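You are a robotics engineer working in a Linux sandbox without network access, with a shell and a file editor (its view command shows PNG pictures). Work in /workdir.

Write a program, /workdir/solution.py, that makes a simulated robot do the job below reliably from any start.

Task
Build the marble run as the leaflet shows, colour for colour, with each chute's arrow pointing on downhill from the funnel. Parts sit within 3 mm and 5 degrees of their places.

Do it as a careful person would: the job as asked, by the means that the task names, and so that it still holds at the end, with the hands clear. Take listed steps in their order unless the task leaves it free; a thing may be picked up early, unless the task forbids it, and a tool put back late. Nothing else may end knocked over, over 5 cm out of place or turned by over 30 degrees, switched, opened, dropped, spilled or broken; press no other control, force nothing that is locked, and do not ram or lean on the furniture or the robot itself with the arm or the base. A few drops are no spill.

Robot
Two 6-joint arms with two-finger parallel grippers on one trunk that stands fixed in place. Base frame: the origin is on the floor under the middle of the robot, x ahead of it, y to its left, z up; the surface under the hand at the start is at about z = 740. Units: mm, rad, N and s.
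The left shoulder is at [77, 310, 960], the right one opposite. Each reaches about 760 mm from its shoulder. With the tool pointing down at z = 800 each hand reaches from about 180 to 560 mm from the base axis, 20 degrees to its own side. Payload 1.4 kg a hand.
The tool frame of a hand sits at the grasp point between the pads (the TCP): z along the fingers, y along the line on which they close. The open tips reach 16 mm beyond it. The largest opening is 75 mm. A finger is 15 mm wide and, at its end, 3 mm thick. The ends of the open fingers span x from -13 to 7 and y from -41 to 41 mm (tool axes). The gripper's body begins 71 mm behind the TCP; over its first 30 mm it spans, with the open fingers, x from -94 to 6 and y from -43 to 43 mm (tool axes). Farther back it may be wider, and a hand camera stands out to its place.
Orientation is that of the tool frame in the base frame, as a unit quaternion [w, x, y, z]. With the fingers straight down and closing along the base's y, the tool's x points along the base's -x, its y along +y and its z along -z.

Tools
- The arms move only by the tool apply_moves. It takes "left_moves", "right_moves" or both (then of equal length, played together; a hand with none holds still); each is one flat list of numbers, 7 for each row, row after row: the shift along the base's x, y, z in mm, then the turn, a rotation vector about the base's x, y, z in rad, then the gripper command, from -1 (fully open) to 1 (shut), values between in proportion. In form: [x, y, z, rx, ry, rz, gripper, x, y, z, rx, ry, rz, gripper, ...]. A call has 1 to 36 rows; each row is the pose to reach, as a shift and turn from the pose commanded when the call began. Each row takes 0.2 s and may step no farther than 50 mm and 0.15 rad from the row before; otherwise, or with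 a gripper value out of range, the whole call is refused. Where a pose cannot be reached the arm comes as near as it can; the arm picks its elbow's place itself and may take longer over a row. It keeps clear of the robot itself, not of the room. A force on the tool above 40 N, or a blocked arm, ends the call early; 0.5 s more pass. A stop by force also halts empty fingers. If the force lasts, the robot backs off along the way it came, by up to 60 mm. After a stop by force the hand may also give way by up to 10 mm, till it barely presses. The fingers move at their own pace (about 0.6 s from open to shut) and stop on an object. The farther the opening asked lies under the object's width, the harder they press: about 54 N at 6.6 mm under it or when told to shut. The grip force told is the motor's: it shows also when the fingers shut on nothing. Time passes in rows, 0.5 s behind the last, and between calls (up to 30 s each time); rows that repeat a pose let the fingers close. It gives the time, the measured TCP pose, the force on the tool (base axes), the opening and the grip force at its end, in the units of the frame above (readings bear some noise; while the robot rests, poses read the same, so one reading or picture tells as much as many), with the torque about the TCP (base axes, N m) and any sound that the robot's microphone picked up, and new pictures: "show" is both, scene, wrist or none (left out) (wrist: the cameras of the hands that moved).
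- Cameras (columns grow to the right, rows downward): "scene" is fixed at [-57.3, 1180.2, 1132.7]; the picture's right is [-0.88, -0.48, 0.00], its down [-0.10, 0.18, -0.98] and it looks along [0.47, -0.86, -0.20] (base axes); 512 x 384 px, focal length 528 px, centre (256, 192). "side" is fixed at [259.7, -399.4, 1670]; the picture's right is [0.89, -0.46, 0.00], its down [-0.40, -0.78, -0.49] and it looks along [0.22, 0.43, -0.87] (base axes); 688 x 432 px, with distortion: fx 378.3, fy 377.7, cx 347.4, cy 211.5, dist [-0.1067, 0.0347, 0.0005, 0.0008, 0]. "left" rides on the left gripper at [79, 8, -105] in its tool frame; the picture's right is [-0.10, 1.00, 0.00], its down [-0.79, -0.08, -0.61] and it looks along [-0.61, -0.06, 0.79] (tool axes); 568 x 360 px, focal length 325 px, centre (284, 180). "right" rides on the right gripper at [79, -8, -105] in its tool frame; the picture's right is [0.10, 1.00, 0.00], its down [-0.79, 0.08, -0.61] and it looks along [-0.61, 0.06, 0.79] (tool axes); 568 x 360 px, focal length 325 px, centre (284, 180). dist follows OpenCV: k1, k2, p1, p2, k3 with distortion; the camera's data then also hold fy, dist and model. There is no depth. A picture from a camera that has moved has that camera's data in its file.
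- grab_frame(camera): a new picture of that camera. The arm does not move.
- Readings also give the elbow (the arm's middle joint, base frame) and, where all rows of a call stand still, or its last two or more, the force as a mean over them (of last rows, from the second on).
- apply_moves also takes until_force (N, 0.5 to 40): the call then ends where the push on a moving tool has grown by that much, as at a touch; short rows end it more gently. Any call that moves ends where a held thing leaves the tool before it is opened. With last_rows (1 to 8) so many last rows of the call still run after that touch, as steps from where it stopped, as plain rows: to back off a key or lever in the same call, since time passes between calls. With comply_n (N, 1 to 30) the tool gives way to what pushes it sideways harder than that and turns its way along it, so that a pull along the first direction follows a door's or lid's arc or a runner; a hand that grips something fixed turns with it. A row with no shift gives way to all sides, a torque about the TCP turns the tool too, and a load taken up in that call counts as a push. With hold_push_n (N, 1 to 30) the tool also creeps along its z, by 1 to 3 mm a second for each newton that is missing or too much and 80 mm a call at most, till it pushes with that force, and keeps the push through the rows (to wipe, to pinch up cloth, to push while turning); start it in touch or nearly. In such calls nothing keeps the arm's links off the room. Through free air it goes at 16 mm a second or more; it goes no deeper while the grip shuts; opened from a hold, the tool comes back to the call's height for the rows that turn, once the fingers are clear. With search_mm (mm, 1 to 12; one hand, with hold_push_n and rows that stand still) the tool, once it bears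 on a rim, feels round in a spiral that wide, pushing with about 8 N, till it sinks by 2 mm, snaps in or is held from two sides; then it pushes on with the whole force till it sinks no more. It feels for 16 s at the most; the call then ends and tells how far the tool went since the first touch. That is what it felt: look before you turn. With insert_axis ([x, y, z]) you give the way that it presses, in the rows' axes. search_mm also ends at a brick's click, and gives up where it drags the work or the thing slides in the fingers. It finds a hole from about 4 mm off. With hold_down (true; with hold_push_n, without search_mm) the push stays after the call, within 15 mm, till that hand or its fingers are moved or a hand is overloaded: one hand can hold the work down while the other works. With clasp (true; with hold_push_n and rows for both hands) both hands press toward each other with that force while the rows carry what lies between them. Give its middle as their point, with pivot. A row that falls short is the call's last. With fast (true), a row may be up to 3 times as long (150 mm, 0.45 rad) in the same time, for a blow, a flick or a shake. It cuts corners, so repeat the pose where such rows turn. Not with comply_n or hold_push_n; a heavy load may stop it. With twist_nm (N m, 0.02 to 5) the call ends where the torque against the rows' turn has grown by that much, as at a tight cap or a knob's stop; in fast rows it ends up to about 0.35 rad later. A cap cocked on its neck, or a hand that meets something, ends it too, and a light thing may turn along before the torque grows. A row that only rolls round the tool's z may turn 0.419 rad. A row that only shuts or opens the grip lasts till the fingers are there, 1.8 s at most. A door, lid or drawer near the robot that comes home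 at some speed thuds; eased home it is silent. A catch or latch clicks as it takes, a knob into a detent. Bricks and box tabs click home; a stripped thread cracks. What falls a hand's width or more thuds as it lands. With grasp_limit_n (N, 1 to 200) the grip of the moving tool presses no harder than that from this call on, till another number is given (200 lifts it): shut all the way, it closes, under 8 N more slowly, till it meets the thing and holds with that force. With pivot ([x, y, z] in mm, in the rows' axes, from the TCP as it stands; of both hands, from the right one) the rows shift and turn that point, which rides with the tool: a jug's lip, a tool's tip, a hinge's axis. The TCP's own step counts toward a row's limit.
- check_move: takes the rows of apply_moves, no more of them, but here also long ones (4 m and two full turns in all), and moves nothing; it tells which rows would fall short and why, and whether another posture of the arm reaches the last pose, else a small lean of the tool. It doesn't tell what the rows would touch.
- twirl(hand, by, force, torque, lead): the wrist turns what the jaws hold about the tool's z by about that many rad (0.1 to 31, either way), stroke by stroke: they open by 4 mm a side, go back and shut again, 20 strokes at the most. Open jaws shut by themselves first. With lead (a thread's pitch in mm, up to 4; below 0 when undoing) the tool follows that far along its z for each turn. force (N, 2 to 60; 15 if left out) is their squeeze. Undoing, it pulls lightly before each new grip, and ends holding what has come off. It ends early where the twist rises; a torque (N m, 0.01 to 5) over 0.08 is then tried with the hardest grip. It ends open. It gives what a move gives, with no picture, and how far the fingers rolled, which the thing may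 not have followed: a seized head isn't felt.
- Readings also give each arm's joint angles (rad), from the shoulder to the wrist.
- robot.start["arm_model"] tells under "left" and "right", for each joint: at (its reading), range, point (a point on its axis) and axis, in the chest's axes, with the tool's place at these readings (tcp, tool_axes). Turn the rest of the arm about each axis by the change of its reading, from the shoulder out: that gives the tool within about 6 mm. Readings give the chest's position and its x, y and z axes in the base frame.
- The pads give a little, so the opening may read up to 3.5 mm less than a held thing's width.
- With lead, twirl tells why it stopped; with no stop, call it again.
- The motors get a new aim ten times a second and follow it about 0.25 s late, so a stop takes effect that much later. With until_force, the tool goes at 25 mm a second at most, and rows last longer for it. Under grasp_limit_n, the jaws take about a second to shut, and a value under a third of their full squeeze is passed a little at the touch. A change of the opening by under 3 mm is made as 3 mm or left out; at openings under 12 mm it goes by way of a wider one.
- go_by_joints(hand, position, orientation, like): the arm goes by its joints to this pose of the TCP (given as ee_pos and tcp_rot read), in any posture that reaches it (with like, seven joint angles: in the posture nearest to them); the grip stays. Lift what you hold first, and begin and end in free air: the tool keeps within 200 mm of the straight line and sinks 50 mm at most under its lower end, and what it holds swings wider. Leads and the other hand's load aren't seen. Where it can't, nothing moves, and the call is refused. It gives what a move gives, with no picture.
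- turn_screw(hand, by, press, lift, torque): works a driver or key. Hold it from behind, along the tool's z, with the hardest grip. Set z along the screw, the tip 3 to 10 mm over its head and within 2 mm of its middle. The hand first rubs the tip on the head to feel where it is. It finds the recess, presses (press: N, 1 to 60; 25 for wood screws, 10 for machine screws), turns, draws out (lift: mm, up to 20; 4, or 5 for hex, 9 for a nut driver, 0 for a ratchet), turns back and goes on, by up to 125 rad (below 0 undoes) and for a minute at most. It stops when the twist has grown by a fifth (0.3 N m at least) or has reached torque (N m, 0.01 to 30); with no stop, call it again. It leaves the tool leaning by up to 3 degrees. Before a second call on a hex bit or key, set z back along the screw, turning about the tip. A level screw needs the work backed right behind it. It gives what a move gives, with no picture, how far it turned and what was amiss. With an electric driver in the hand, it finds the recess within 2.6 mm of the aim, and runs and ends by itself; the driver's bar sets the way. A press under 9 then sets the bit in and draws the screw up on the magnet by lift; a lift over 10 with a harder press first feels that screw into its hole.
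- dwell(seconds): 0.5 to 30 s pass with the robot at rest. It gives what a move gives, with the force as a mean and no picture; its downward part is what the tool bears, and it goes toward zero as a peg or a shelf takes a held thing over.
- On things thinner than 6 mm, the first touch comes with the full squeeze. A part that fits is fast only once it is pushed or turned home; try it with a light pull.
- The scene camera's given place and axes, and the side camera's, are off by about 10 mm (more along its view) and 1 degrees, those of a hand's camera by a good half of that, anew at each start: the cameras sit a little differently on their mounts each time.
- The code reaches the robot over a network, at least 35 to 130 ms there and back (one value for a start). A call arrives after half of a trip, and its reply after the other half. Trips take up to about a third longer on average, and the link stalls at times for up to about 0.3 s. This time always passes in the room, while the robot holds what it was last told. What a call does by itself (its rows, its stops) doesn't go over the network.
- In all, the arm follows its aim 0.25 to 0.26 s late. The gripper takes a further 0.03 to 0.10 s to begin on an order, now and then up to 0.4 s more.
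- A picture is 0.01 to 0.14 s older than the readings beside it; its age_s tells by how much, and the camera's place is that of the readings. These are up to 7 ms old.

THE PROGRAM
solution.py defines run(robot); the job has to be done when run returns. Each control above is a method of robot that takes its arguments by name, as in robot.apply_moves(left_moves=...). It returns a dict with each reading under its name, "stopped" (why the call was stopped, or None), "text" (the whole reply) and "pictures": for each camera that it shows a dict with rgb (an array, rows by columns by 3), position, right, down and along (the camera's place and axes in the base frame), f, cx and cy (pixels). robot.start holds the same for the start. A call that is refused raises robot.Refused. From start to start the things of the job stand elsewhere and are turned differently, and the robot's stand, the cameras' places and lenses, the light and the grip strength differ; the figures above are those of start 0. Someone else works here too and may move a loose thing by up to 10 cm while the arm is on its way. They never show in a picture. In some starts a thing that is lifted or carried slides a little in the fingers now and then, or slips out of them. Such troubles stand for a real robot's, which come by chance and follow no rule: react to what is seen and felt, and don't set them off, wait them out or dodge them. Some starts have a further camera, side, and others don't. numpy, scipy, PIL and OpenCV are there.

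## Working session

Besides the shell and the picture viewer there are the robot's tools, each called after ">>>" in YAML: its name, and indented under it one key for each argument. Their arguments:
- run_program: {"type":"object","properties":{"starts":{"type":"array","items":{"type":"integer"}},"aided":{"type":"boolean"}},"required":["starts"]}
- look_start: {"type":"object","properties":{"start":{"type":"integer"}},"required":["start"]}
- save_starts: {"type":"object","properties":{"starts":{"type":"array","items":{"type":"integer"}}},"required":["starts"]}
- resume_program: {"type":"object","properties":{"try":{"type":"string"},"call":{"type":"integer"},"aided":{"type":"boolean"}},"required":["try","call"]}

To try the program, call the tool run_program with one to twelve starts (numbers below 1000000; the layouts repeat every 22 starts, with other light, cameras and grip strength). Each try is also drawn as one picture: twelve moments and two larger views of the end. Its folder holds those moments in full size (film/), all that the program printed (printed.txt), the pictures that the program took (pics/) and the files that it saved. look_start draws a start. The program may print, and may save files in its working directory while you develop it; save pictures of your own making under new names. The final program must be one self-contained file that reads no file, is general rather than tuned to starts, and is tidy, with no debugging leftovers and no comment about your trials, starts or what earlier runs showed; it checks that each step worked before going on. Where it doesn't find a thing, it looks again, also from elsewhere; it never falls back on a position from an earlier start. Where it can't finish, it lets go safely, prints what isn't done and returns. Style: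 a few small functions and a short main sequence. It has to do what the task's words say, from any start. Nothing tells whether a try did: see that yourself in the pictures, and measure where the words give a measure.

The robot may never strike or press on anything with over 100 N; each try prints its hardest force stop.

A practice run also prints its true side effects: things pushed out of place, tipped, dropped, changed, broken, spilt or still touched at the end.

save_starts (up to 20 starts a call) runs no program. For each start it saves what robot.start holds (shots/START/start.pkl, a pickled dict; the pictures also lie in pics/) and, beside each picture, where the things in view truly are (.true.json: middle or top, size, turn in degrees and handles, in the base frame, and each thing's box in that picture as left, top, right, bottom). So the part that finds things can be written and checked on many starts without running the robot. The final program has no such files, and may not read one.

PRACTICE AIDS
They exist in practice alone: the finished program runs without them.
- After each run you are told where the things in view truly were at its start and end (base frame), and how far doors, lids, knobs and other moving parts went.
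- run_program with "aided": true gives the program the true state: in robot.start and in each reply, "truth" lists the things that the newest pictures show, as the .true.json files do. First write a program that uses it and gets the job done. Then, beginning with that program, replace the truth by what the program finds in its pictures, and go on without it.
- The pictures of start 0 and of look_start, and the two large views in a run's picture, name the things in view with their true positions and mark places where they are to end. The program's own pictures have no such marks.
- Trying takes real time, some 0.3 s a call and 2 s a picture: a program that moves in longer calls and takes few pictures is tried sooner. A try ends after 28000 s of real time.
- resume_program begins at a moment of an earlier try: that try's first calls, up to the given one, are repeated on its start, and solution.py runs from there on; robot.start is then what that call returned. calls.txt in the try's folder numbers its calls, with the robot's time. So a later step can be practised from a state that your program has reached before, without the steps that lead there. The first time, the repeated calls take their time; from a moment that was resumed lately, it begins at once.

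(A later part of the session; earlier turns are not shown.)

>>> run_program:
  starts: [1100,1101,1102,1103,1104,1105,1106,1107,1108,1109,1110]

```text
start 1100: the program ran to its end; ended at 774 s after 427 calls; force stops 0; side effects: none; picture: runs/033_start1100/film.png
truly, at the start (base frame, mm): marble run base middle [574.0, 42.0, 755.0], turned -95.0 degrees; red column middle [483.0, 208.0, 769.0], turned -56.0 degrees; red column middle [692.0, -102.0, 769.0], turned -77.0 degrees; red column middle [470.0, 402.0, 769.0], turned -125.0 degrees; blue column middle [470.0, -121.0, 769.0], turned -103.0 degrees; blue column middle [417.0, 285.0, 769.0], turned -98.0 degrees; yellow column middle [468.0, -290.0, 769.0], turned -98.0 degrees; green column middle [554.0, 213.0, 769.0], turned -90.0 degrees; orange chute middle [615.0, 252.0, 769.0], turned -82.0 degrees; purple chute middle [548.0, -204.0, 769.0], turned 96.0 degrees; teal chute middle [619.0, -158.0, 769.0], turned -82.0 degrees; yellow funnel middle [713.0, 284.0, 768.0], turned -110.0 degrees; pink turret middle [478.0, -214.0, 768.0], turned -77.0 degrees; pink turret middle [493.0, 284.0, 768.0], turned -65.0 degrees; pink turret middle [740.0, -203.0, 768.0], turned -61.0 degrees
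truly, at the end (base frame, mm): marble run base middle [551.0, 44.0, 755.0], turned -101.0 degrees; red column middle [615.0, 88.0, 837.0], turned -69.0 degrees; red column middle [615.0, 88.0, 885.0], turned -22.0 degrees; red column middle [615.0, 87.0, 789.0], turned -166.0 degrees; blue column middle [594.0, -20.0, 837.0], turned -103.0 degrees; blue column middle [593.0, -21.0, 789.0], turned -131.0 degrees; yellow column middle [486.0, 1.0, 789.0], turned -79.0 degrees; green column middle [508.0, 109.0, 789.0], turned -100.0 degrees; orange chute middle [604.0, 34.0, 933.0], turned -101.0 degrees; purple chute middle [540.0, -9.0, 885.0], turned 168.0 degrees; teal chute middle [497.0, 55.0, 837.0], turned 79.0 degrees; yellow funnel middle [615.0, 87.0, 980.0], turned -136.0 degrees; pink turret middle [486.0, 2.0, 932.0], turned -52.0 degrees; pink turret middle [508.0, 109.0, 884.0], turned -88.0 degrees; pink turret middle [595.0, -20.0, 980.0], turned -45.0 degrees

start 1101: the program ran to its end; ended at 704 s after 412 calls; force stops 0; side effects: none; picture: runs/033_start1101/film.png
truly, at the start (base frame, mm): marble run base middle [603.0, 48.0, 755.0], turned -114.0 degrees; red column middle [425.0, 99.0, 769.0], turned -64.0 degrees; red column middle [737.0, -120.0, 769.0], turned -89.0 degrees; red column middle [486.0, 360.0, 769.0], turned -85.0 degrees; blue column middle [421.0, -101.0, 769.0], turned -92.0 degrees; blue column middle [465.0, 286.0, 769.0], turned -95.0 degrees; yellow column middle [489.0, -332.0, 769.0], turned -76.0 degrees; green column middle [521.0, 218.0, 769.0], turned -110.0 degrees; orange chute middle [609.0, 301.0, 769.0], turned -85.0 degrees; purple chute middle [533.0, -220.0, 769.0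], turned 93.0 degrees; teal chute middle [628.0, -184.0, 769.0], turned -95.0 degrees; yellow funnel middle [730.0, 249.0, 768.0], turned -73.0 degrees; pink turret middle [456.0, -238.0, 768.0], turned -73.0 degrees; pink turret middle [541.0, 281.0, 768.0], turned -86.0 degrees; pink turret middle [733.0, -198.0, 768.0], turned -93.0 degrees
truly, at the end (base frame, mm): marble run base middle [574.0, 43.0, 755.0], turned -117.0 degrees; red column middle [648.0, 68.0, 837.0], turned -58.0 degrees; red column middle [648.0, 68.0, 789.0], turned -43.0 degrees; red column middle [647.0, 68.0, 885.0], turned -109.0 degrees; blue column middle [599.0, -30.0, 789.0], turned -95.0 degrees; blue column middle [599.0, -30.0, 837.0], turned -124.0 degrees; yellow column middle [500.0, 18.0, 789.0], turned -43.0 degrees; green column middle [549.0, 117.0, 789.0], turned -133.0 degrees; orange chute middle [622.0, 19.0, 933.0], turned -116.0 degrees; purple chute middle [549.0, -6.0, 885.0], turned 154.0 degrees; teal chute middle [524.0, 68.0, 837.0], turned 63.0 degrees; yellow funnel middle [646.0, 68.0, 980.0], turned -95.0 degrees; pink turret middle [500.0, 19.0, 932.0], turned -48.0 degrees; pink turret middle [549.0, 117.0, 884.0], turned -104.0 degrees; pink turret middle [599.0, -30.0, 980.0], turned -71.0 degrees

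start 1102: the program ran to its end; ended at 713 s after 405 calls; force stops 0; side effects: none; picture: runs/033_start1102/film.png
truly, at the start (base frame, mm): marble run base middle [609.0, 53.0, 755.0], turned -110.0 degrees; red column middle [435.0, 122.0, 769.0], turned -104.0 degrees; red column middle [689.0, -108.0, 769.0], turned -60.0 degrees; red column middle [450.0, 395.0, 769.0], turned -114.0 degrees; blue column middle [435.0, -33.0, 769.0], turned -84.0 degrees; blue column middle [467.0, 295.0, 769.0], turned -60.0 degrees; yellow column middle [456.0, -271.0, 769.0], turned -71.0 degrees; green column middle [495.0, 223.0, 769.0], turned -94.0 degrees; orange chute middle [603.0, 276.0, 769.0], turned -96.0 degrees; purple chute middle [517.0, -174.0, 769.0], turned 90.0 degrees; teal chute middle [581.0, -213.0, 769.0], turned -86.0 degrees; yellow funnel middle [694.0, 280.0, 768.0], turned -102.0 degrees; pink turret middle [414.0, -136.0, 768.0], turned -96.0 degrees; pink turret middle [417.0, 204.0, 768.0], turned -78.0 degrees; pink turret middle [747.0, -218.0, 768.0], turned -120.0 degrees
truly, at the end (base frame, mm): marble run base middle [580.0, 48.0, 755.0], turned -114.0 degrees; red column middle [653.0, 76.0, 789.0], turned -106.0 degrees; red column middle [653.0, 77.0, 885.0], turned -55.0 degrees; red column middle [653.0, 76.0, 837.0], turned -146.0 degrees; blue column middle [608.0, -24.0, 837.0], turned -97.0 degrees; blue column middle [609.0, -24.0, 789.0], turned -88.0 degrees; yellow column middle [508.0, 20.0, 789.0], turned -38.0 degrees; green column middle [552.0, 121.0, 789.0], turned -98.0 degrees; orange chute middle [631.0, 27.0, 933.0], turned -114.0 degrees; purple chute middle [558.0, -2.0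, 885.0], turned 156.0 degrees; teal chute middle [530.0, 70.0, 837.0], turned 66.0 degrees; yellow funnel middle [653.0, 77.0, 980.0], turned -125.0 degrees; pink turret middle [508.0, 20.0, 932.0], turned -77.0 degrees; pink turret middle [552.0, 121.0, 884.0], turned -83.0 degrees; pink turret middle [609.0, -23.0, 980.0], turned -97.0 degrees

start 1103: the program ran to its end; ended at 738 s after 418 calls; force stops 0; side effects: none; picture: runs/033_start1103/film.png
truly, at the start (base frame, mm): marble run base middle [571.0, 51.0, 755.0], turned -91.0 degrees; red column middle [484.0, 225.0, 769.0], turned -100.0 degrees; red column middle [723.0, 21.0, 769.0], turned -65.0 degrees; red column middle [539.0, 400.0, 769.0], turned -111.0 degrees; blue column middle [499.0, -85.0, 769.0], turned -78.0 degrees; blue column middle [476.0, 289.0, 769.0], turned -106.0 degrees; yellow column middle [515.0, -310.0, 769.0], turned -68.0 degrees; green column middle [544.0, 223.0, 769.0], turned -101.0 degrees; orange chute middle [612.0, 307.0, 769.0], turned -99.0 degrees; purple chute middle [534.0, -196.0, 769.0], turned 84.0 degrees; teal chute middle [600.0, -210.0, 769.0], turned -87.0 degrees; yellow funnel middle [723.0, 270.0, 768.0], turned -76.0 degrees; pink turret middle [406.0, -162.0, 768.0], turned -94.0 degrees; pink turret middle [540.0, 290.0, 768.0], turned -90.0 degrees; pink turret middle [701.0, -218.0, 768.0], turned -92.0 degrees
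truly, at the end (base frame, mm): marble run base middle [536.0, 51.0, 755.0], turned -100.0 degrees; red column middle [599.0, 96.0, 837.0], turned -122.0 degrees; red column middle [600.0, 96.0, 789.0], turned -69.0 degrees; red column middle [599.0, 96.0, 885.0], turned -143.0 degrees; blue column middle [581.0, -12.0, 789.0], turned -66.0 degrees; blue column middle [581.0, -12.0, 837.0], turned -134.0 degrees; yellow column middle [472.0, 6.0, 789.0], turned -49.0 degrees; green column middle [491.0, 115.0, 789.0], turned -124.0 degrees; orange chute middle [590.0, 42.0, 933.0], turned -100.0 degrees; purple chute middle [526.0, -3.0, 885.0], turned 170.0 degrees; teal chute middle [481.0, 60.0, 837.0], turned 80.0 degrees; yellow funnel middle [599.0, 96.0, 980.0], turned -103.0 degrees; pink turret middle [472.0, 6.0, 932.0], turned -73.0 degrees; pink turret middle [491.0, 114.0, 884.0], turned -108.0 degrees; pink turret middle [581.0, -12.0, 980.0], turned -71.0 degrees

start 1104: the program ran to its end; ended at 768 s after 423 calls; force stops 0; side effects: none; picture: runs/033_start1104/film.png
truly, at the start (base frame, mm): marble run base middle [569.0, 44.0, 755.0], turned -79.0 degrees; red column middle [452.0, 227.0, 769.0], turned -123.0 degrees; red column middle [602.0, -103.0, 769.0], turned -88.0 degrees; red column middle [494.0, 396.0, 769.0], turned -77.0 degrees; blue column middle [462.0, -115.0, 769.0], turned -82.0 degrees; blue column middle [413.0, 320.0, 769.0], turned -89.0 degrees; yellow column middle [478.0, -271.0, 769.0], turned -68.0 degrees; green column middle [550.0, 204.0, 769.0], turned -82.0 degrees; orange chute middle [605.0, 328.0, 769.0], turned -87.0 degrees; purple chute middle [539.0, -180.0, 769.0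], turned 88.0 degrees; teal chute middle [618.0, -225.0, 769.0], turned -92.0 degrees; yellow funnel middle [685.0, 271.0, 768.0], turned -96.0 degrees; pink turret middle [465.0, -183.0, 768.0], turned -73.0 degrees; pink turret middle [535.0, 320.0, 768.0], turned -66.0 degrees; pink turret middle [724.0, -227.0, 768.0], turned -60.0 degrees
truly, at the end (base frame, mm): marble run base middle [536.0, 39.0, 755.0], turned -88.0 degrees; red column middle [587.0, 96.0, 885.0], turned -128.0 degrees; red column middle [587.0, 96.0, 837.0], turned -57.0 degrees; red column middle [588.0, 96.0, 789.0], turned -117.0 degrees; blue column middle [592.0, -14.0, 789.0], turned -88.0 degrees; blue column middle [592.0, -14.0, 837.0], turned -124.0 degrees; yellow column middle [483.0, -18.0, 789.0], turned -45.0 degrees; green column middle [479.0, 91.0, 789.0], turned -57.0 degrees; orange chute middle [589.0, 41.0, 933.0], turned -88.0 degrees; purple chute middle [537.0, -16.0, 885.0], turned -178.0 degrees; teal chute middle [481.0, 37.0, 837.0], turned 92.0 degrees; yellow funnel middle [586.0, 96.0, 980.0], turned -108.0 degrees; pink turret middle [482.0, -17.0, 932.0], turned -53.0 degrees; pink turret middle [479.0, 92.0, 884.0], turned -90.0 degrees; pink turret middle [591.0, -14.0, 980.0], turned -34.0 degrees
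Trouble: the green column is not where it was

start 1105: the program ran to its end; ended at 724 s after 399 calls; force stops 0; side effects: none; picture: runs/033_start1105/film.png
truly, at the start (base frame, mm): marble run base middle [592.0, -7.0, 755.0], turned -94.0 degrees; red column middle [421.0, 116.0, 769.0], turned -84.0 degrees; red column middle [684.0, -181.0, 769.0], turned -117.0 degrees; red column middle [517.0, 318.0, 769.0], turned -105.0 degrees; blue column middle [414.0, -55.0, 769.0], turned -85.0 degrees; blue column middle [454.0, 284.0, 769.0], turned -115.0 degrees; yellow column middle [409.0, -307.0, 769.0], turned -94.0 degrees; green column middle [500.0, 152.0, 769.0], turned -76.0 degrees; orange chute middle [616.0, 219.0, 769.0], turned -98.0 degrees; purple chute middle [533.0, -231.0, 769.0], turned 83.0 degrees; teal chute middle [609.0, -198.0, 769.0], turned -92.0 degrees; yellow funnel middle [709.0, 202.0, 768.0], turned -71.0 degrees; pink turret middle [445.0, -242.0, 768.0], turned -64.0 degrees; pink turret middle [501.0, 219.0, 768.0], turned -81.0 degrees; pink turret middle [683.0, -248.0, 768.0], turned -75.0 degrees
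truly, at the end (base frame, mm): marble run base middle [558.0, -8.0, 755.0], turned -85.0 degrees; red column middle [607.0, 52.0, 837.0], turned -67.0 degrees; red column middle [607.0, 51.0, 789.0], turned -90.0 degrees; red column middle [607.0, 52.0, 885.0], turned -127.0 degrees; blue column middle [618.0, -57.0, 789.0], turned -88.0 degrees; blue column middle [618.0, -57.0, 837.0], turned -138.0 degrees; yellow column middle [509.0, -68.0, 789.0], turned -55.0 degrees; green column middle [498.0, 41.0, 789.0], turned -85.0 degrees; orange chute middle [613.0, -2.0, 933.0], turned -84.0 degrees; purple chute middle [564.0, -63.0, 885.0], turned -175.0 degrees; teal chute middle [504.0, -14.0, 837.0], turned 95.0 degrees; yellow funnel middle [607.0, 53.0, 980.0], turned -84.0 degrees; pink turret middle [510.0, -67.0, 932.0], turned -43.0 degrees; pink turret middle [499.0, 41.0, 884.0], turned -108.0 degrees; pink turret middle [619.0, -56.0, 980.0], turned -61.0 degrees

start 1106: the program ran to its end; ended at 793 s after 419 calls; force stops 0; side effects: none; picture: runs/033_start1106/film.png
truly, at the start (base frame, mm): marble run base middle [626.0, 50.0, 755.0], turned -110.0 degrees; red column middle [462.0, 239.0, 769.0], turned -88.0 degrees; red column middle [749.0, -110.0, 769.0], turned -80.0 degrees; red column middle [475.0, 378.0, 769.0], turned -91.0 degrees; blue column middle [446.0, -25.0, 769.0], turned -61.0 degrees; blue column middle [415.0, 319.0, 769.0], turned -76.0 degrees; yellow column middle [424.0, -265.0, 769.0], turned -82.0 degrees; green column middle [457.0, 150.0, 769.0], turned -80.0 degrees; orange chute middle [615.0, 269.0, 769.0], turned -94.0 degrees; purple chute middle [536.0, -206.0, 769.0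], turned 103.0 degrees; teal chute middle [619.0, -173.0, 769.0], turned -80.0 degrees; yellow funnel middle [700.0, 277.0, 768.0], turned -101.0 degrees; pink turret middle [424.0, -162.0, 768.0], turned -104.0 degrees; pink turret middle [553.0, 232.0, 768.0], turned -89.0 degrees; pink turret middle [772.0, -194.0, 768.0], turned -64.0 degrees
truly, at the end (base frame, mm): marble run base middle [599.0, 43.0, 755.0], turned -114.0 degrees; red column middle [671.0, 71.0, 837.0], turned -99.0 degrees; red column middle [671.0, 71.0, 885.0], turned -56.0 degrees; red column middle [671.0, 71.0, 789.0], turned -136.0 degrees; blue column middle [627.0, -29.0, 837.0], turned -71.0 degrees; blue column middle [627.0, -29.0, 789.0], turned -102.0 degrees; yellow column middle [526.0, 15.0, 789.0], turned -43.0 degrees; green column middle [570.0, 116.0, 789.0], turned -84.0 degrees; orange chute middle [650.0, 21.0, 933.0], turned -114.0 degrees; purple chute middle [576.0, -8.0, 885.0], turned 157.0 degrees; teal chute middle [548.0, 65.0, 837.0], turned 66.0 degrees; yellow funnel middle [672.0, 72.0, 980.0], turned -117.0 degrees; pink turret middle [628.0, -29.0, 980.0], turned -97.0 degrees; pink turret middle [570.0, 116.0, 884.0], turned -100.0 degrees; pink turret middle [525.0, 13.0, 932.0], turned -44.0 degrees
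Trouble: the yellow column is not where it was

start 1107: the program ran to its end; ended at 742 s after 432 calls; force stops 0; side effects: none; picture: runs/033_start1107/film.png
truly, at the start (base frame, mm): marble run base middle [546.0, 67.0, 755.0], turned -99.0 degrees; red column middle [406.0, 228.0, 769.0], turned -117.0 degrees; red column middle [692.0, -113.0, 769.0], turned -103.0 degrees; red column middle [526.0, 397.0, 769.0], turned -85.0 degrees; blue column middle [456.0, -100.0, 769.0], turned -63.0 degrees; blue column middle [473.0, 329.0, 769.0], turned -83.0 degrees; yellow column middle [436.0, -260.0, 769.0], turned -66.0 degrees; green column middle [472.0, 226.0, 769.0], turned -89.0 degrees; orange chute middle [622.0, 269.0, 769.0], turned -96.0 degrees; purple chute middle [539.0, -163.0, 769.0], turned 87.0 degrees; teal chute middle [614.0, -225.0, 769.0], turned -90.0 degrees; yellow funnel middle [708.0, 234.0, 768.0], turned -86.0 degrees; pink turret middle [467.0, -166.0, 768.0], turned -101.0 degrees; pink turret middle [547.0, 309.0, 768.0], turned -77.0 degrees; pink turret middle [753.0, -189.0, 768.0], turned -110.0 degrees
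truly, at the end (base frame, mm): marble run base middle [546.0, 72.0, 755.0], turned -100.0 degrees; red column middle [609.0, 117.0, 789.0], turned -127.0 degrees; red column middle [608.0, 117.0, 885.0], turned -91.0 degrees; red column middle [609.0, 117.0, 837.0], turned -121.0 degrees; blue column middle [590.0, 9.0, 837.0], turned -44.0 degrees; blue column middle [590.0, 9.0, 789.0], turned -119.0 degrees; yellow column middle [482.0, 28.0, 789.0], turned -39.0 degrees; green column middle [502.0, 136.0, 789.0], turned -100.0 degrees; orange chute middle [599.0, 63.0, 933.0], turned -99.0 degrees; purple chute middle [537.0, 19.0, 885.0], turned 170.0 degrees; teal chute middle [492.0, 83.0, 837.0], turned 80.0 degrees; yellow funnel middle [608.0, 118.0, 980.0], turned -90.0 degrees; pink turret middle [482.0, 28.0, 932.0], turned -90.0 degrees; pink turret middle [503.0, 137.0, 884.0], turned -87.0 degrees; pink turret middle [591.0, 9.0, 980.0], turned -87.0 degrees

start 1108: the program ran to its end; ended at 833 s after 477 calls; force stops 0; side effects: none; picture: runs/033_start1108/film.png
truly, at the start (base frame, mm): marble run base middle [590.0, 24.0, 755.0], turned -89.0 degrees; red column middle [472.0, 232.0, 769.0], turned -67.0 degrees; red column middle [750.0, -21.0, 769.0], turned -117.0 degrees; red column middle [514.0, 379.0, 769.0], turned -119.0 degrees; blue column middle [407.0, -39.0, 769.0], turned -58.0 degrees; blue column middle [439.0, 325.0, 769.0], turned -106.0 degrees; yellow column middle [403.0, -139.0, 769.0], turned -82.0 degrees; green column middle [532.0, 171.0, 769.0], turned -87.0 degrees; orange chute middle [602.0, 274.0, 769.0], turned -91.0 degrees; purple chute middle [550.0, -200.0, 769.0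], turned 92.0 degrees; teal chute middle [617.0, -174.0, 769.0], turned -99.0 degrees; yellow funnel middle [721.0, 204.0, 768.0], turned -101.0 degrees; pink turret middle [482.0, -169.0, 768.0], turned -101.0 degrees; pink turret middle [525.0, 314.0, 768.0], turned -104.0 degrees; pink turret middle [764.0, -168.0, 768.0], turned -91.0 degrees
truly, at the end (base frame, mm): marble run base middle [559.0, 25.0, 755.0], turned -98.0 degrees; red column middle [620.0, 73.0, 837.0], turned -82.0 degrees; red column middle [620.0, 72.0, 789.0], turned -128.0 degrees; red column middle [620.0, 73.0, 885.0], turned -157.0 degrees; blue column middle [606.0, -36.0, 837.0], turned -78.0 degrees; blue column middle [606.0, -37.0, 789.0], turned -146.0 degrees; yellow column middle [497.0, -21.0, 789.0], turned -80.0 degrees; green column middle [512.0, 87.0, 789.0], turned -98.0 degrees; orange chute middle [613.0, 19.0, 933.0], turned -97.0 degrees; purple chute middle [551.0, -29.0, 885.0], turned 172.0 degrees; teal chute middle [504.0, 33.0, 837.0], turned 82.0 degrees; yellow funnel middle [620.0, 73.0, 980.0], turned -110.0 degrees; pink turret middle [606.0, -36.0, 980.0], turned -93.0 degrees; pink turret middle [512.0, 87.0, 884.0], turned -125.0 degrees; pink turret middle [497.0, -21.0, 932.0], turned -70.0 degrees

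start 1109: the program ran to its end; ended at 799 s after 455 calls; force stops 0; side effects: none; picture: runs/033_start1109/film.png
truly, at the start (base frame, mm): marble run base middle [631.0, 60.0, 755.0], turned -96.0 degrees; red column middle [470.0, 214.0, 769.0], turned -69.0 degrees; red column middle [716.0, -87.0, 769.0], turned -82.0 degrees; red column middle [471.0, 356.0, 769.0], turned -105.0 degrees; blue column middle [463.0, 1.0, 769.0], turned -88.0 degrees; blue column middle [535.0, 358.0, 769.0], turned -72.0 degrees; yellow column middle [400.0, -250.0, 769.0], turned -74.0 degrees; green column middle [539.0, 232.0, 769.0], turned -96.0 degrees; orange chute middle [614.0, 265.0, 769.0], turned -101.0 degrees; purple chute middle [535.0, -205.0, 769.0], turned 77.0 degrees; teal chute middle [616.0, -198.0, 769.0], turned -85.0 degrees; yellow funnel middle [708.0, 256.0, 768.0], turned -92.0 degrees; pink turret middle [406.0, -86.0, 768.0], turned -74.0 degrees; pink turret middle [540.0, 290.0, 768.0], turned -90.0 degrees; pink turret middle [738.0, -221.0, 768.0], turned -77.0 degrees
truly, at the end (base frame, mm): marble run base middle [602.0, 48.0, 755.0], turned -99.0 degrees; red column middle [664.0, 94.0, 837.0], turned -80.0 degrees; red column middle [664.0, 95.0, 885.0], turned -74.0 degrees; red column middle [665.0, 94.0, 789.0], turned -140.0 degrees; blue column middle [646.0, -14.0, 789.0], turned -99.0 degrees; blue column middle [646.0, -14.0, 837.0], turned -100.0 degrees; yellow column middle [538.0, 3.0, 789.0], turned -54.0 degrees; green column middle [556.0, 112.0, 789.0], turned -71.0 degrees; orange chute middle [656.0, 40.0, 933.0], turned -99.0 degrees; purple chute middle [592.0, -5.0, 885.0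], turned 170.0 degrees; teal chute middle [547.0, 58.0, 837.0], turned 81.0 degrees; yellow funnel middle [666.0, 94.0, 980.0], turned -104.0 degrees; pink turret middle [538.0, 4.0, 932.0], turned -49.0 degrees; pink turret middle [556.0, 112.0, 884.0], turned -101.0 degrees; pink turret middle [647.0, -14.0, 980.0], turned -57.0 degrees

start 1110: the program ran to its end; ended at 767 s after 421 calls; force stops 0; side effects: none; picture: runs/033_start1110/film.png
truly, at the start (base frame, mm): marble run base middle [580.0, 50.0, 755.0], turned -69.0 degrees; red column middle [465.0, 215.0, 769.0], turned -110.0 degrees; red column middle [694.0, -130.0, 769.0], turned -125.0 degrees; red column middle [525.0, 370.0, 769.0], turned -93.0 degrees; blue column middle [406.0, 8.0, 769.0], turned -100.0 degrees; blue column middle [402.0, 280.0, 769.0], turned -107.0 degrees; yellow column middle [450.0, -252.0, 769.0], turned -90.0 degrees; green column middle [533.0, 210.0, 769.0], turned -105.0 degrees; orange chute middle [617.0, 270.0, 769.0], turned -99.0 degrees; purple chute middle [548.0, -212.0, 769.0], turned 100.0 degrees; teal chute middle [619.0, -171.0, 769.0], turned -84.0 degrees; yellow funnel middle [718.0, 243.0, 768.0], turned -88.0 degrees; pink turret middle [418.0, -88.0, 768.0], turned -94.0 degrees; pink turret middle [542.0, 277.0, 768.0], turned -91.0 degrees; pink turret middle [704.0, -220.0, 768.0], turned -100.0 degrees
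truly, at the end (base frame, mm): marble run base middle [549.0, 46.0, 755.0], turned -79.0 degrees; red column middle [592.0, 111.0, 837.0], turned -127.0 degrees; red column middle [592.0, 111.0, 885.0], turned -83.0 degrees; red column middle [592.0, 110.0, 789.0], turned -122.0 degrees; blue column middle [613.0, 3.0, 837.0], turned -95.0 degrees; blue column middle [613.0, 3.0, 789.0], turned -140.0 degrees; yellow column middle [506.0, -19.0, 789.0], turned -75.0 degrees; green column middle [484.0, 89.0, 789.0], turned -144.0 degrees; orange chute middle [602.0, 58.0, 933.0], turned -79.0 degrees; purple chute middle [560.0, -7.0, 885.0], turned -169.0 degrees; teal chute middle [495.0, 35.0, 837.0], turned 101.0 degrees; yellow funnel middle [591.0, 112.0, 980.0], turned -93.0 degrees; pink turret middle [485.0, 89.0, 884.0], turned -67.0 degrees; pink turret middle [613.0, 4.0, 980.0], turned -118.0 degrees; pink turret middle [506.0, -18.0, 932.0], turned -75.0 degrees
```

```bash
cd /workdir && ls runs/033_start1100 && cat runs/033_start1100/printed.txt | head; tail -3 runs/033_start1100/calls.txt | cut -c1-300; ls runs/033_start1100/pics | head -5; ls runs/033_start1100/film | head -30
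```

```text
calls.txt
film
film.png
pics
printed.txt
solution.py
425 770.3 s apply_moves
426 772.0 s apply_moves
427 773.6 s apply_moves
000_left.json
000_left.png
000_right.json
000_right.png
000_scene.json
00_0s.png
01_36s.png
02_68s.png
03_104s.png
04_139s.png
05_194s.png
06_243s.png
07_337s.png
08_420s.png
09_583s.png
10_684s.png
11_774s.png
```

```bash
cd /workdir && cat > tmp/e033.txt <<'EOF'
1100: marble run base middle [551.0, 44.0, 755.0], turned -101.0 degrees; red column middle [615.0, 88.0, 837.0], turned -69.0 degrees; red column middle [615.0, 88.0, 885.0], turned -22.0 degrees; red column middle [615.0, 87.0, 789.0], turned -166.0 degrees; blue column middle [594.0, -20.0, 837.0], turned -103.0 degrees; blue column middle [593.0, -21.0, 789.0], turned -131.0 degrees; yellow column middle [486.0, 1.0, 789.0], turned -79.0 degrees; green column middle [508.0, 109.0, 789.0], turned -100.0 degrees; orange chute middle [604.0, 34.0, 933.0], turned -101.0 degrees; purple chute middle [540.0, -9.0, 885.0], turned 168.0 degrees; teal chute middle [497.0, 55.0, 837.0], turned 79.0 degrees; yellow funnel middle [615.0, 87.0, 980.0], turned -136.0 degrees; pink turret middle [486.0, 2.0, 932.0], turned -52.0 degrees; pink turret middle [508.0, 109.0, 884.0], turned -88.0 degrees; pink turret middle [595.0, -20.0, 980.0], turned -45.0 degrees
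1101: marble run base middle [574.0, 43.0, 755.0], turned -117.0 degrees; red column middle [648.0, 68.0, 837.0], turned -58.0 degrees; red column middle [648.0, 68.0, 789.0], turned -43.0 degrees; red column middle [647.0, 68.0, 885.0], turned -109.0 degrees; blue column middle [599.0, -30.0, 789.0], turned -95.0 degrees; blue column middle [599.0, -30.0, 837.0], turned -124.0 degrees; yellow column middle [500.0, 18.0, 789.0], turned -43.0 degrees; green column middle [549.0, 117.0, 789.0], turned -133.0 degrees; orange chute middle [622.0, 19.0, 933.0], turned -116.0 degrees; purple chute middle [549.0, -6.0, 885.0], turned 154.0 degrees; teal chute middle [524.0, 68.0, 837.0], turned 63.0 degrees; yellow funnel middle [646.0, 68.0, 980.0], turned -95.0 degrees; pink turret middle [500.0, 19.0, 932.0], turned -48.0 degrees; pink turret middle [549.0, 117.0, 884.0], turned -104.0 degrees; pink turret middle [599.0, -30.0, 980.0], turned -71.0 degrees
1102: marble run base middle [580.0, 48.0, 755.0], turned -114.0 degrees; red column middle [653.0, 76.0, 789.0], turned -106.0 degrees; red column middle [653.0, 77.0, 885.0], turned -55.0 degrees; red column middle [653.0, 76.0, 837.0], turned -146.0 degrees; blue column middle [608.0, -24.0, 837.0], turned -97.0 degrees; blue column middle [609.0, -24.0, 789.0], turned -88.0 degrees; yellow column middle [508.0, 20.0, 789.0], turned -38.0 degrees; green column middle [552.0, 121.0, 789.0], turned -98.0 degrees; orange chute middle [631.0, 27.0, 933.0], turned -114.0 degrees; purple chute middle [558.0, -2.0, 885.0], turned 156.0 degrees; teal chute middle [530.0, 70.0, 837.0], turned 66.0 degrees; yellow funnel middle [653.0, 77.0, 980.0], turned -125.0 degrees; pink turret middle [508.0, 20.0, 932.0], turned -77.0 degrees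; pink turret middle [552.0, 121.0, 884.0], turned -83.0 degrees; pink turret middle [609.0, -23.0, 980.0], turned -97.0 degrees
1103: marble run base middle [536.0, 51.0, 755.0], turned -100.0 degrees; red column middle [599.0, 96.0, 837.0], turned -122.0 degrees; red column middle [600.0, 96.0, 789.0], turned -69.0 degrees; red column middle [599.0, 96.0, 885.0], turned -143.0 degrees; blue column middle [581.0, -12.0, 789.0], turned -66.0 degrees; blue column middle [581.0, -12.0, 837.0], turned -134.0 degrees; yellow column middle [472.0, 6.0, 789.0], turned -49.0 degrees; green column middle [491.0, 115.0, 789.0], turned -124.0 degrees; orange chute middle [590.0, 42.0, 933.0], turned -100.0 degrees; purple chute middle [526.0, -3.0, 885.0], turned 170.0 degrees; teal chute middle [481.0, 60.0, 837.0], turned 80.0 degrees; yellow funnel middle [599.0, 96.0, 980.0], turned -103.0 degrees; pink turret middle [472.0, 6.0, 932.0], turned -73.0 degrees; pink turret middle [491.0, 114.0, 884.0], turned -108.0 degrees; pink turret middle [581.0, -12.0, 980.0], turned -71.0 degrees
1104: marble run base middle [536.0, 39.0, 755.0], turned -88.0 degrees; red column middle [587.0, 96.0, 885.0], turned -128.0 degrees; red column middle [587.0, 96.0, 837.0], turned -57.0 degrees; red column middle [588.0, 96.0, 789.0], turned -117.0 degrees; blue column middle [592.0, -14.0, 789.0], turned -88.0 degrees; blue column middle [592.0, -14.0, 837.0], turned -124.0 degrees; yellow column middle [483.0, -18.0, 789.0], turned -45.0 degrees; green column middle [479.0, 91.0, 789.0], turned -57.0 degrees; orange chute middle [589.0, 41.0, 933.0], turned -88.0 degrees; purple chute middle [537.0, -16.0, 885.0], turned -178.0 degrees; teal chute middle [481.0, 37.0, 837.0], turned 92.0 degrees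; yellow funnel middle [586.0, 96.0, 980.0], turned -108.0 degrees; pink turret middle [482.0, -17.0, 932.0], turned -53.0 degrees; pink turret middle [479.0, 92.0, 884.0], turned -90.0 degrees; pink turret middle [591.0, -14.0, 980.0], turned -34.0 degrees
1105: marble run base middle [558.0, -8.0, 755.0], turned -85.0 degrees; red column middle [607.0, 52.0, 837.0], turned -67.0 degrees; red column middle [607.0, 51.0, 789.0], turned -90.0 degrees; red column middle [607.0, 52.0, 885.0], turned -127.0 degrees; blue column middle [618.0, -57.0, 789.0], turned -88.0 degrees; blue column middle [618.0, -57.0, 837.0], turned -138.0 degrees; yellow column middle [509.0, -68.0, 789.0], turned -55.0 degrees; green column middle [498.0, 41.0, 789.0], turned -85.0 degrees; orange chute middle [613.0, -2.0, 933.0], turned -84.0 degrees; purple chute middle [564.0, -63.0, 885.0], turned -175.0 degrees; teal chute middle [504.0, -14.0, 837.0], turned 95.0 degrees; yellow funnel middle [607.0, 53.0, 980.0], turned -84.0 degrees; pink turret middle [510.0, -67.0, 932.0], turned -43.0 degrees; pink turret middle [499.0, 41.0, 884.0], turned -108.0 degrees; pink turret middle [619.0, -56.0, 980.0], turned -61.0 degrees
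1106: marble run base middle [599.0, 43.0, 755.0], turned -114.0 degrees; red column middle [671.0, 71.0, 837.0], turned -99.0 degrees; red column middle [671.0, 71.0, 885.0], turned -56.0 degrees; red column middle [671.0, 71.0, 789.0], turned -136.0 degrees; blue column middle [627.0, -29.0, 837.0], turned -71.0 degrees; blue column middle [627.0, -29.0, 789.0], turned -102.0 degrees; yellow column middle [526.0, 15.0, 789.0], turned -43.0 degrees; green column middle [570.0, 116.0, 789.0], turned -84.0 degrees; orange chute middle [650.0, 21.0, 933.0], turned -114.0 degrees; purple chute middle [576.0, -8.0, 885.0], turned 157.0 degrees; teal chute middle [548.0, 65.0, 837.0], turned 66.0 degrees; yellow funnel middle [672.0, 72.0, 980.0], turned -117.0 degrees; pink turret middle [628.0, -29.0, 980.0], turned -97.0 degrees; pink turret middle [570.0, 116.0, 884.0], turned -100.0 degrees; pink turret middle [525.0, 13.0, 932.0], turned -44.0 degrees
1107: marble run base middle [546.0, 72.0, 755.0], turned -100.0 degrees; red column middle [609.0, 117.0, 789.0], turned -127.0 degrees; red column middle [608.0, 117.0, 885.0], turned -91.0 degrees; red column middle [609.0, 117.0, 837.0], turned -121.0 degrees; blue column middle [590.0, 9.0, 837.0], turned -44.0 degrees; blue column middle [590.0, 9.0, 789.0], turned -119.0 degrees; yellow column middle [482.0, 28.0, 789.0], turned -39.0 degrees; green column middle [502.0, 136.0, 789.0], turned -100.0 degrees; orange chute middle [599.0, 63.0, 933.0], turned -99.0 degrees; purple chute middle [537.0, 19.0, 885.0], turned 170.0 degrees; teal chute middle [492.0, 83.0, 837.0], turned 80.0 degrees; yellow funnel middle [608.0, 118.0, 980.0], turned -90.0 degrees; pink turret middle [482.0, 28.0, 932.0], turned -90.0 degrees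; pink turret middle [503.0, 137.0, 884.0], turned -87.0 degrees; pink turret middle [591.0, 9.0, 980.0], turned -87.0 degrees
1108: marble run base middle [559.0, 25.0, 755.0], turned -98.0 degrees; red column middle [620.0, 73.0, 837.0], turned -82.0 degrees; red column middle [620.0, 72.0, 789.0], turned -128.0 degrees; red column middle [620.0, 73.0, 885.0], turned -157.0 degrees; blue column middle [606.0, -36.0, 837.0], turned -78.0 degrees; blue column middle [606.0, -37.0, 789.0], turned -146.0 degrees; yellow column middle [497.0, -21.0, 789.0], turned -80.0 degrees; green column middle [512.0, 87.0, 789.0], turned -98.0 degrees; orange chute middle [613.0, 19.0, 933.0], turned -97.0 degrees; purple chute middle [551.0, -29.0, 885.0], turned 172.0 degrees; teal chute middle [504.0, 33.0, 837.0], turned 82.0 degrees; yellow funnel middle [620.0, 73.0, 980.0], turned -110.0 degrees; pink turret middle [606.0, -36.0, 980.0], turned -93.0 degrees; pink turret middle [512.0, 87.0, 884.0], turned -125.0 degrees; pink turret middle [497.0, -21.0, 932.0], turned -70.0 degrees
1109: marble run base middle [602.0, 48.0, 755.0], turned -99.0 degrees; red column middle [664.0, 94.0, 837.0], turned -80.0 degrees; red column middle [664.0, 95.0, 885.0], turned -74.0 degrees; red column middle [665.0, 94.0, 789.0], turned -140.0 degrees; blue column middle [646.0, -14.0, 789.0], turned -99.0 degrees; blue column middle [646.0, -14.0, 837.0], turned -100.0 degrees; yellow column middle [538.0, 3.0, 789.0], turned -54.0 degrees; green column middle [556.0, 112.0, 789.0], turned -71.0 degrees; orange chute middle [656.0, 40.0, 933.0], turned -99.0 degrees; purple chute middle [592.0, -5.0, 885.0], turned 170.0 degrees; teal chute middle [547.0, 58.0, 837.0], turned 81.0 degrees;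 yellow funnel middle [666.0, 94.0, 980.0], turned -104.0 degrees; pink turret middle [538.0, 4.0, 932.0], turned -49.0 degrees; pink turret middle [556.0, 112.0, 884.0], turned -101.0 degrees; pink turret middle [647.0, -14.0, 980.0], turned -57.0 degrees
1110: marble run base middle [549.0, 46.0, 755.0], turned -79.0 degrees; red column middle [592.0, 111.0, 837.0], turned -127.0 degrees; red column middle [592.0, 111.0, 885.0], turned -83.0 degrees; red column middle [592.0, 110.0, 789.0], turned -122.0 degrees; blue column middle [613.0, 3.0, 837.0], turned -95.0 degrees; blue column middle [613.0, 3.0, 789.0], turned -140.0 degrees; yellow column middle [506.0, -19.0, 789.0], turned -75.0 degrees; green column middle [484.0, 89.0, 789.0], turned -144.0 degrees; orange chute middle [602.0, 58.0, 933.0], turned -79.0 degrees; purple chute middle [560.0, -7.0, 885.0], turned -169.0 degrees; teal chute middle [495.0, 35.0, 837.0], turned 101.0 degrees; yellow funnel middle [591.0, 112.0, 980.0], turned -93.0 degrees; pink turret middle [485.0, 89.0, 884.0], turned -67.0 degrees; pink turret middle [613.0, 4.0, 980.0], turned -118.0 degrees; pink turret middle [506.0, -18.0, 932.0], turned -75.0 degrees
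EOF
python dev/fin.py - < tmp/e033.txt
```

```text
1100         [0.7 1.6 0.7 0.7 0.7 0.7 0.5 0.7 1.1 1.1 0.7 0.7 1.6 0.7] dz 0 yaw 1 tilt 0
1101         [1.  1.4 1.  1.  1.4 1.  1.  1.4 0.  1.4 1.4 1.  0.  2.2] dz 0 yaw 1 tilt 0
1102         [0.4 1.3 0.6 0.4 0.6 0.4 0.4 1.2 0.4 1.6 2.  0.4 0.6 1.2] dz 0 yaw 0 tilt 0
1103         [0.5 0.8 0.5 0.5 0.8 0.8 1.  0.8 0.5 0.6 0.8 0.8 0.5 0.8] dz 0 yaw 0 tilt 0
1104         [1.1 0.9 0.1 1.1 0.9 2.1 0.1 2.1 0.9 2.  1.9 0.1 1.3 3. ] dz 0 yaw 0 tilt 0
1105         [1.2 1.1 1.1 1.1 1.1 1.1 1.4 1.1 1.2 1.2 2.4 1.2 2.1 1.7] dz 0 yaw 1 tilt 0
1106         [0.6 0.6 0.4 1.2 0.6 0.6 0.8 0.6 1.  0.8 1.3 1.2 2.5 1.2] dz 0 yaw 1 tilt 0
1107         [0.8 0.9 0.7 0.7 0.9 0.8 1.5 1.8 1.3 1.3 0.8 2.1 0.7 2.2] dz 0 yaw 1 tilt 0
1108         [1.1 0.2 0.8 0.2 1.1 1.6 0.6 1.6 0.6 1.7 1.1 0.2 0.8 1.6] dz 0 yaw 1 tilt 0
1109         [0.3 2.  1.3 1.1 2.  1.  1.6 1.6 1.9 0.7 1.2 1.1 2.  1.1] dz 0 yaw 1 tilt 0
1110         [0.7 0.7 0.7 0.7 0.7 0.7 0.5 0.7 1.1 1.8 1.6 0.7 0.7 2.1] dz 0 yaw 0 tilt 0
mean         [0.8 1.  0.7 0.8 1.  1.  0.9 1.2 0.9 1.3 1.4 0.9 1.2 1.6]
['reco0', 'blco0', 'yeco0', 'grco0', 'blco1', 'reco1', 'tech1', 'reco2', 'puch2', 'orch3', 'pitu4', 'pitu2', 'pitu3', 'yefu4']
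```

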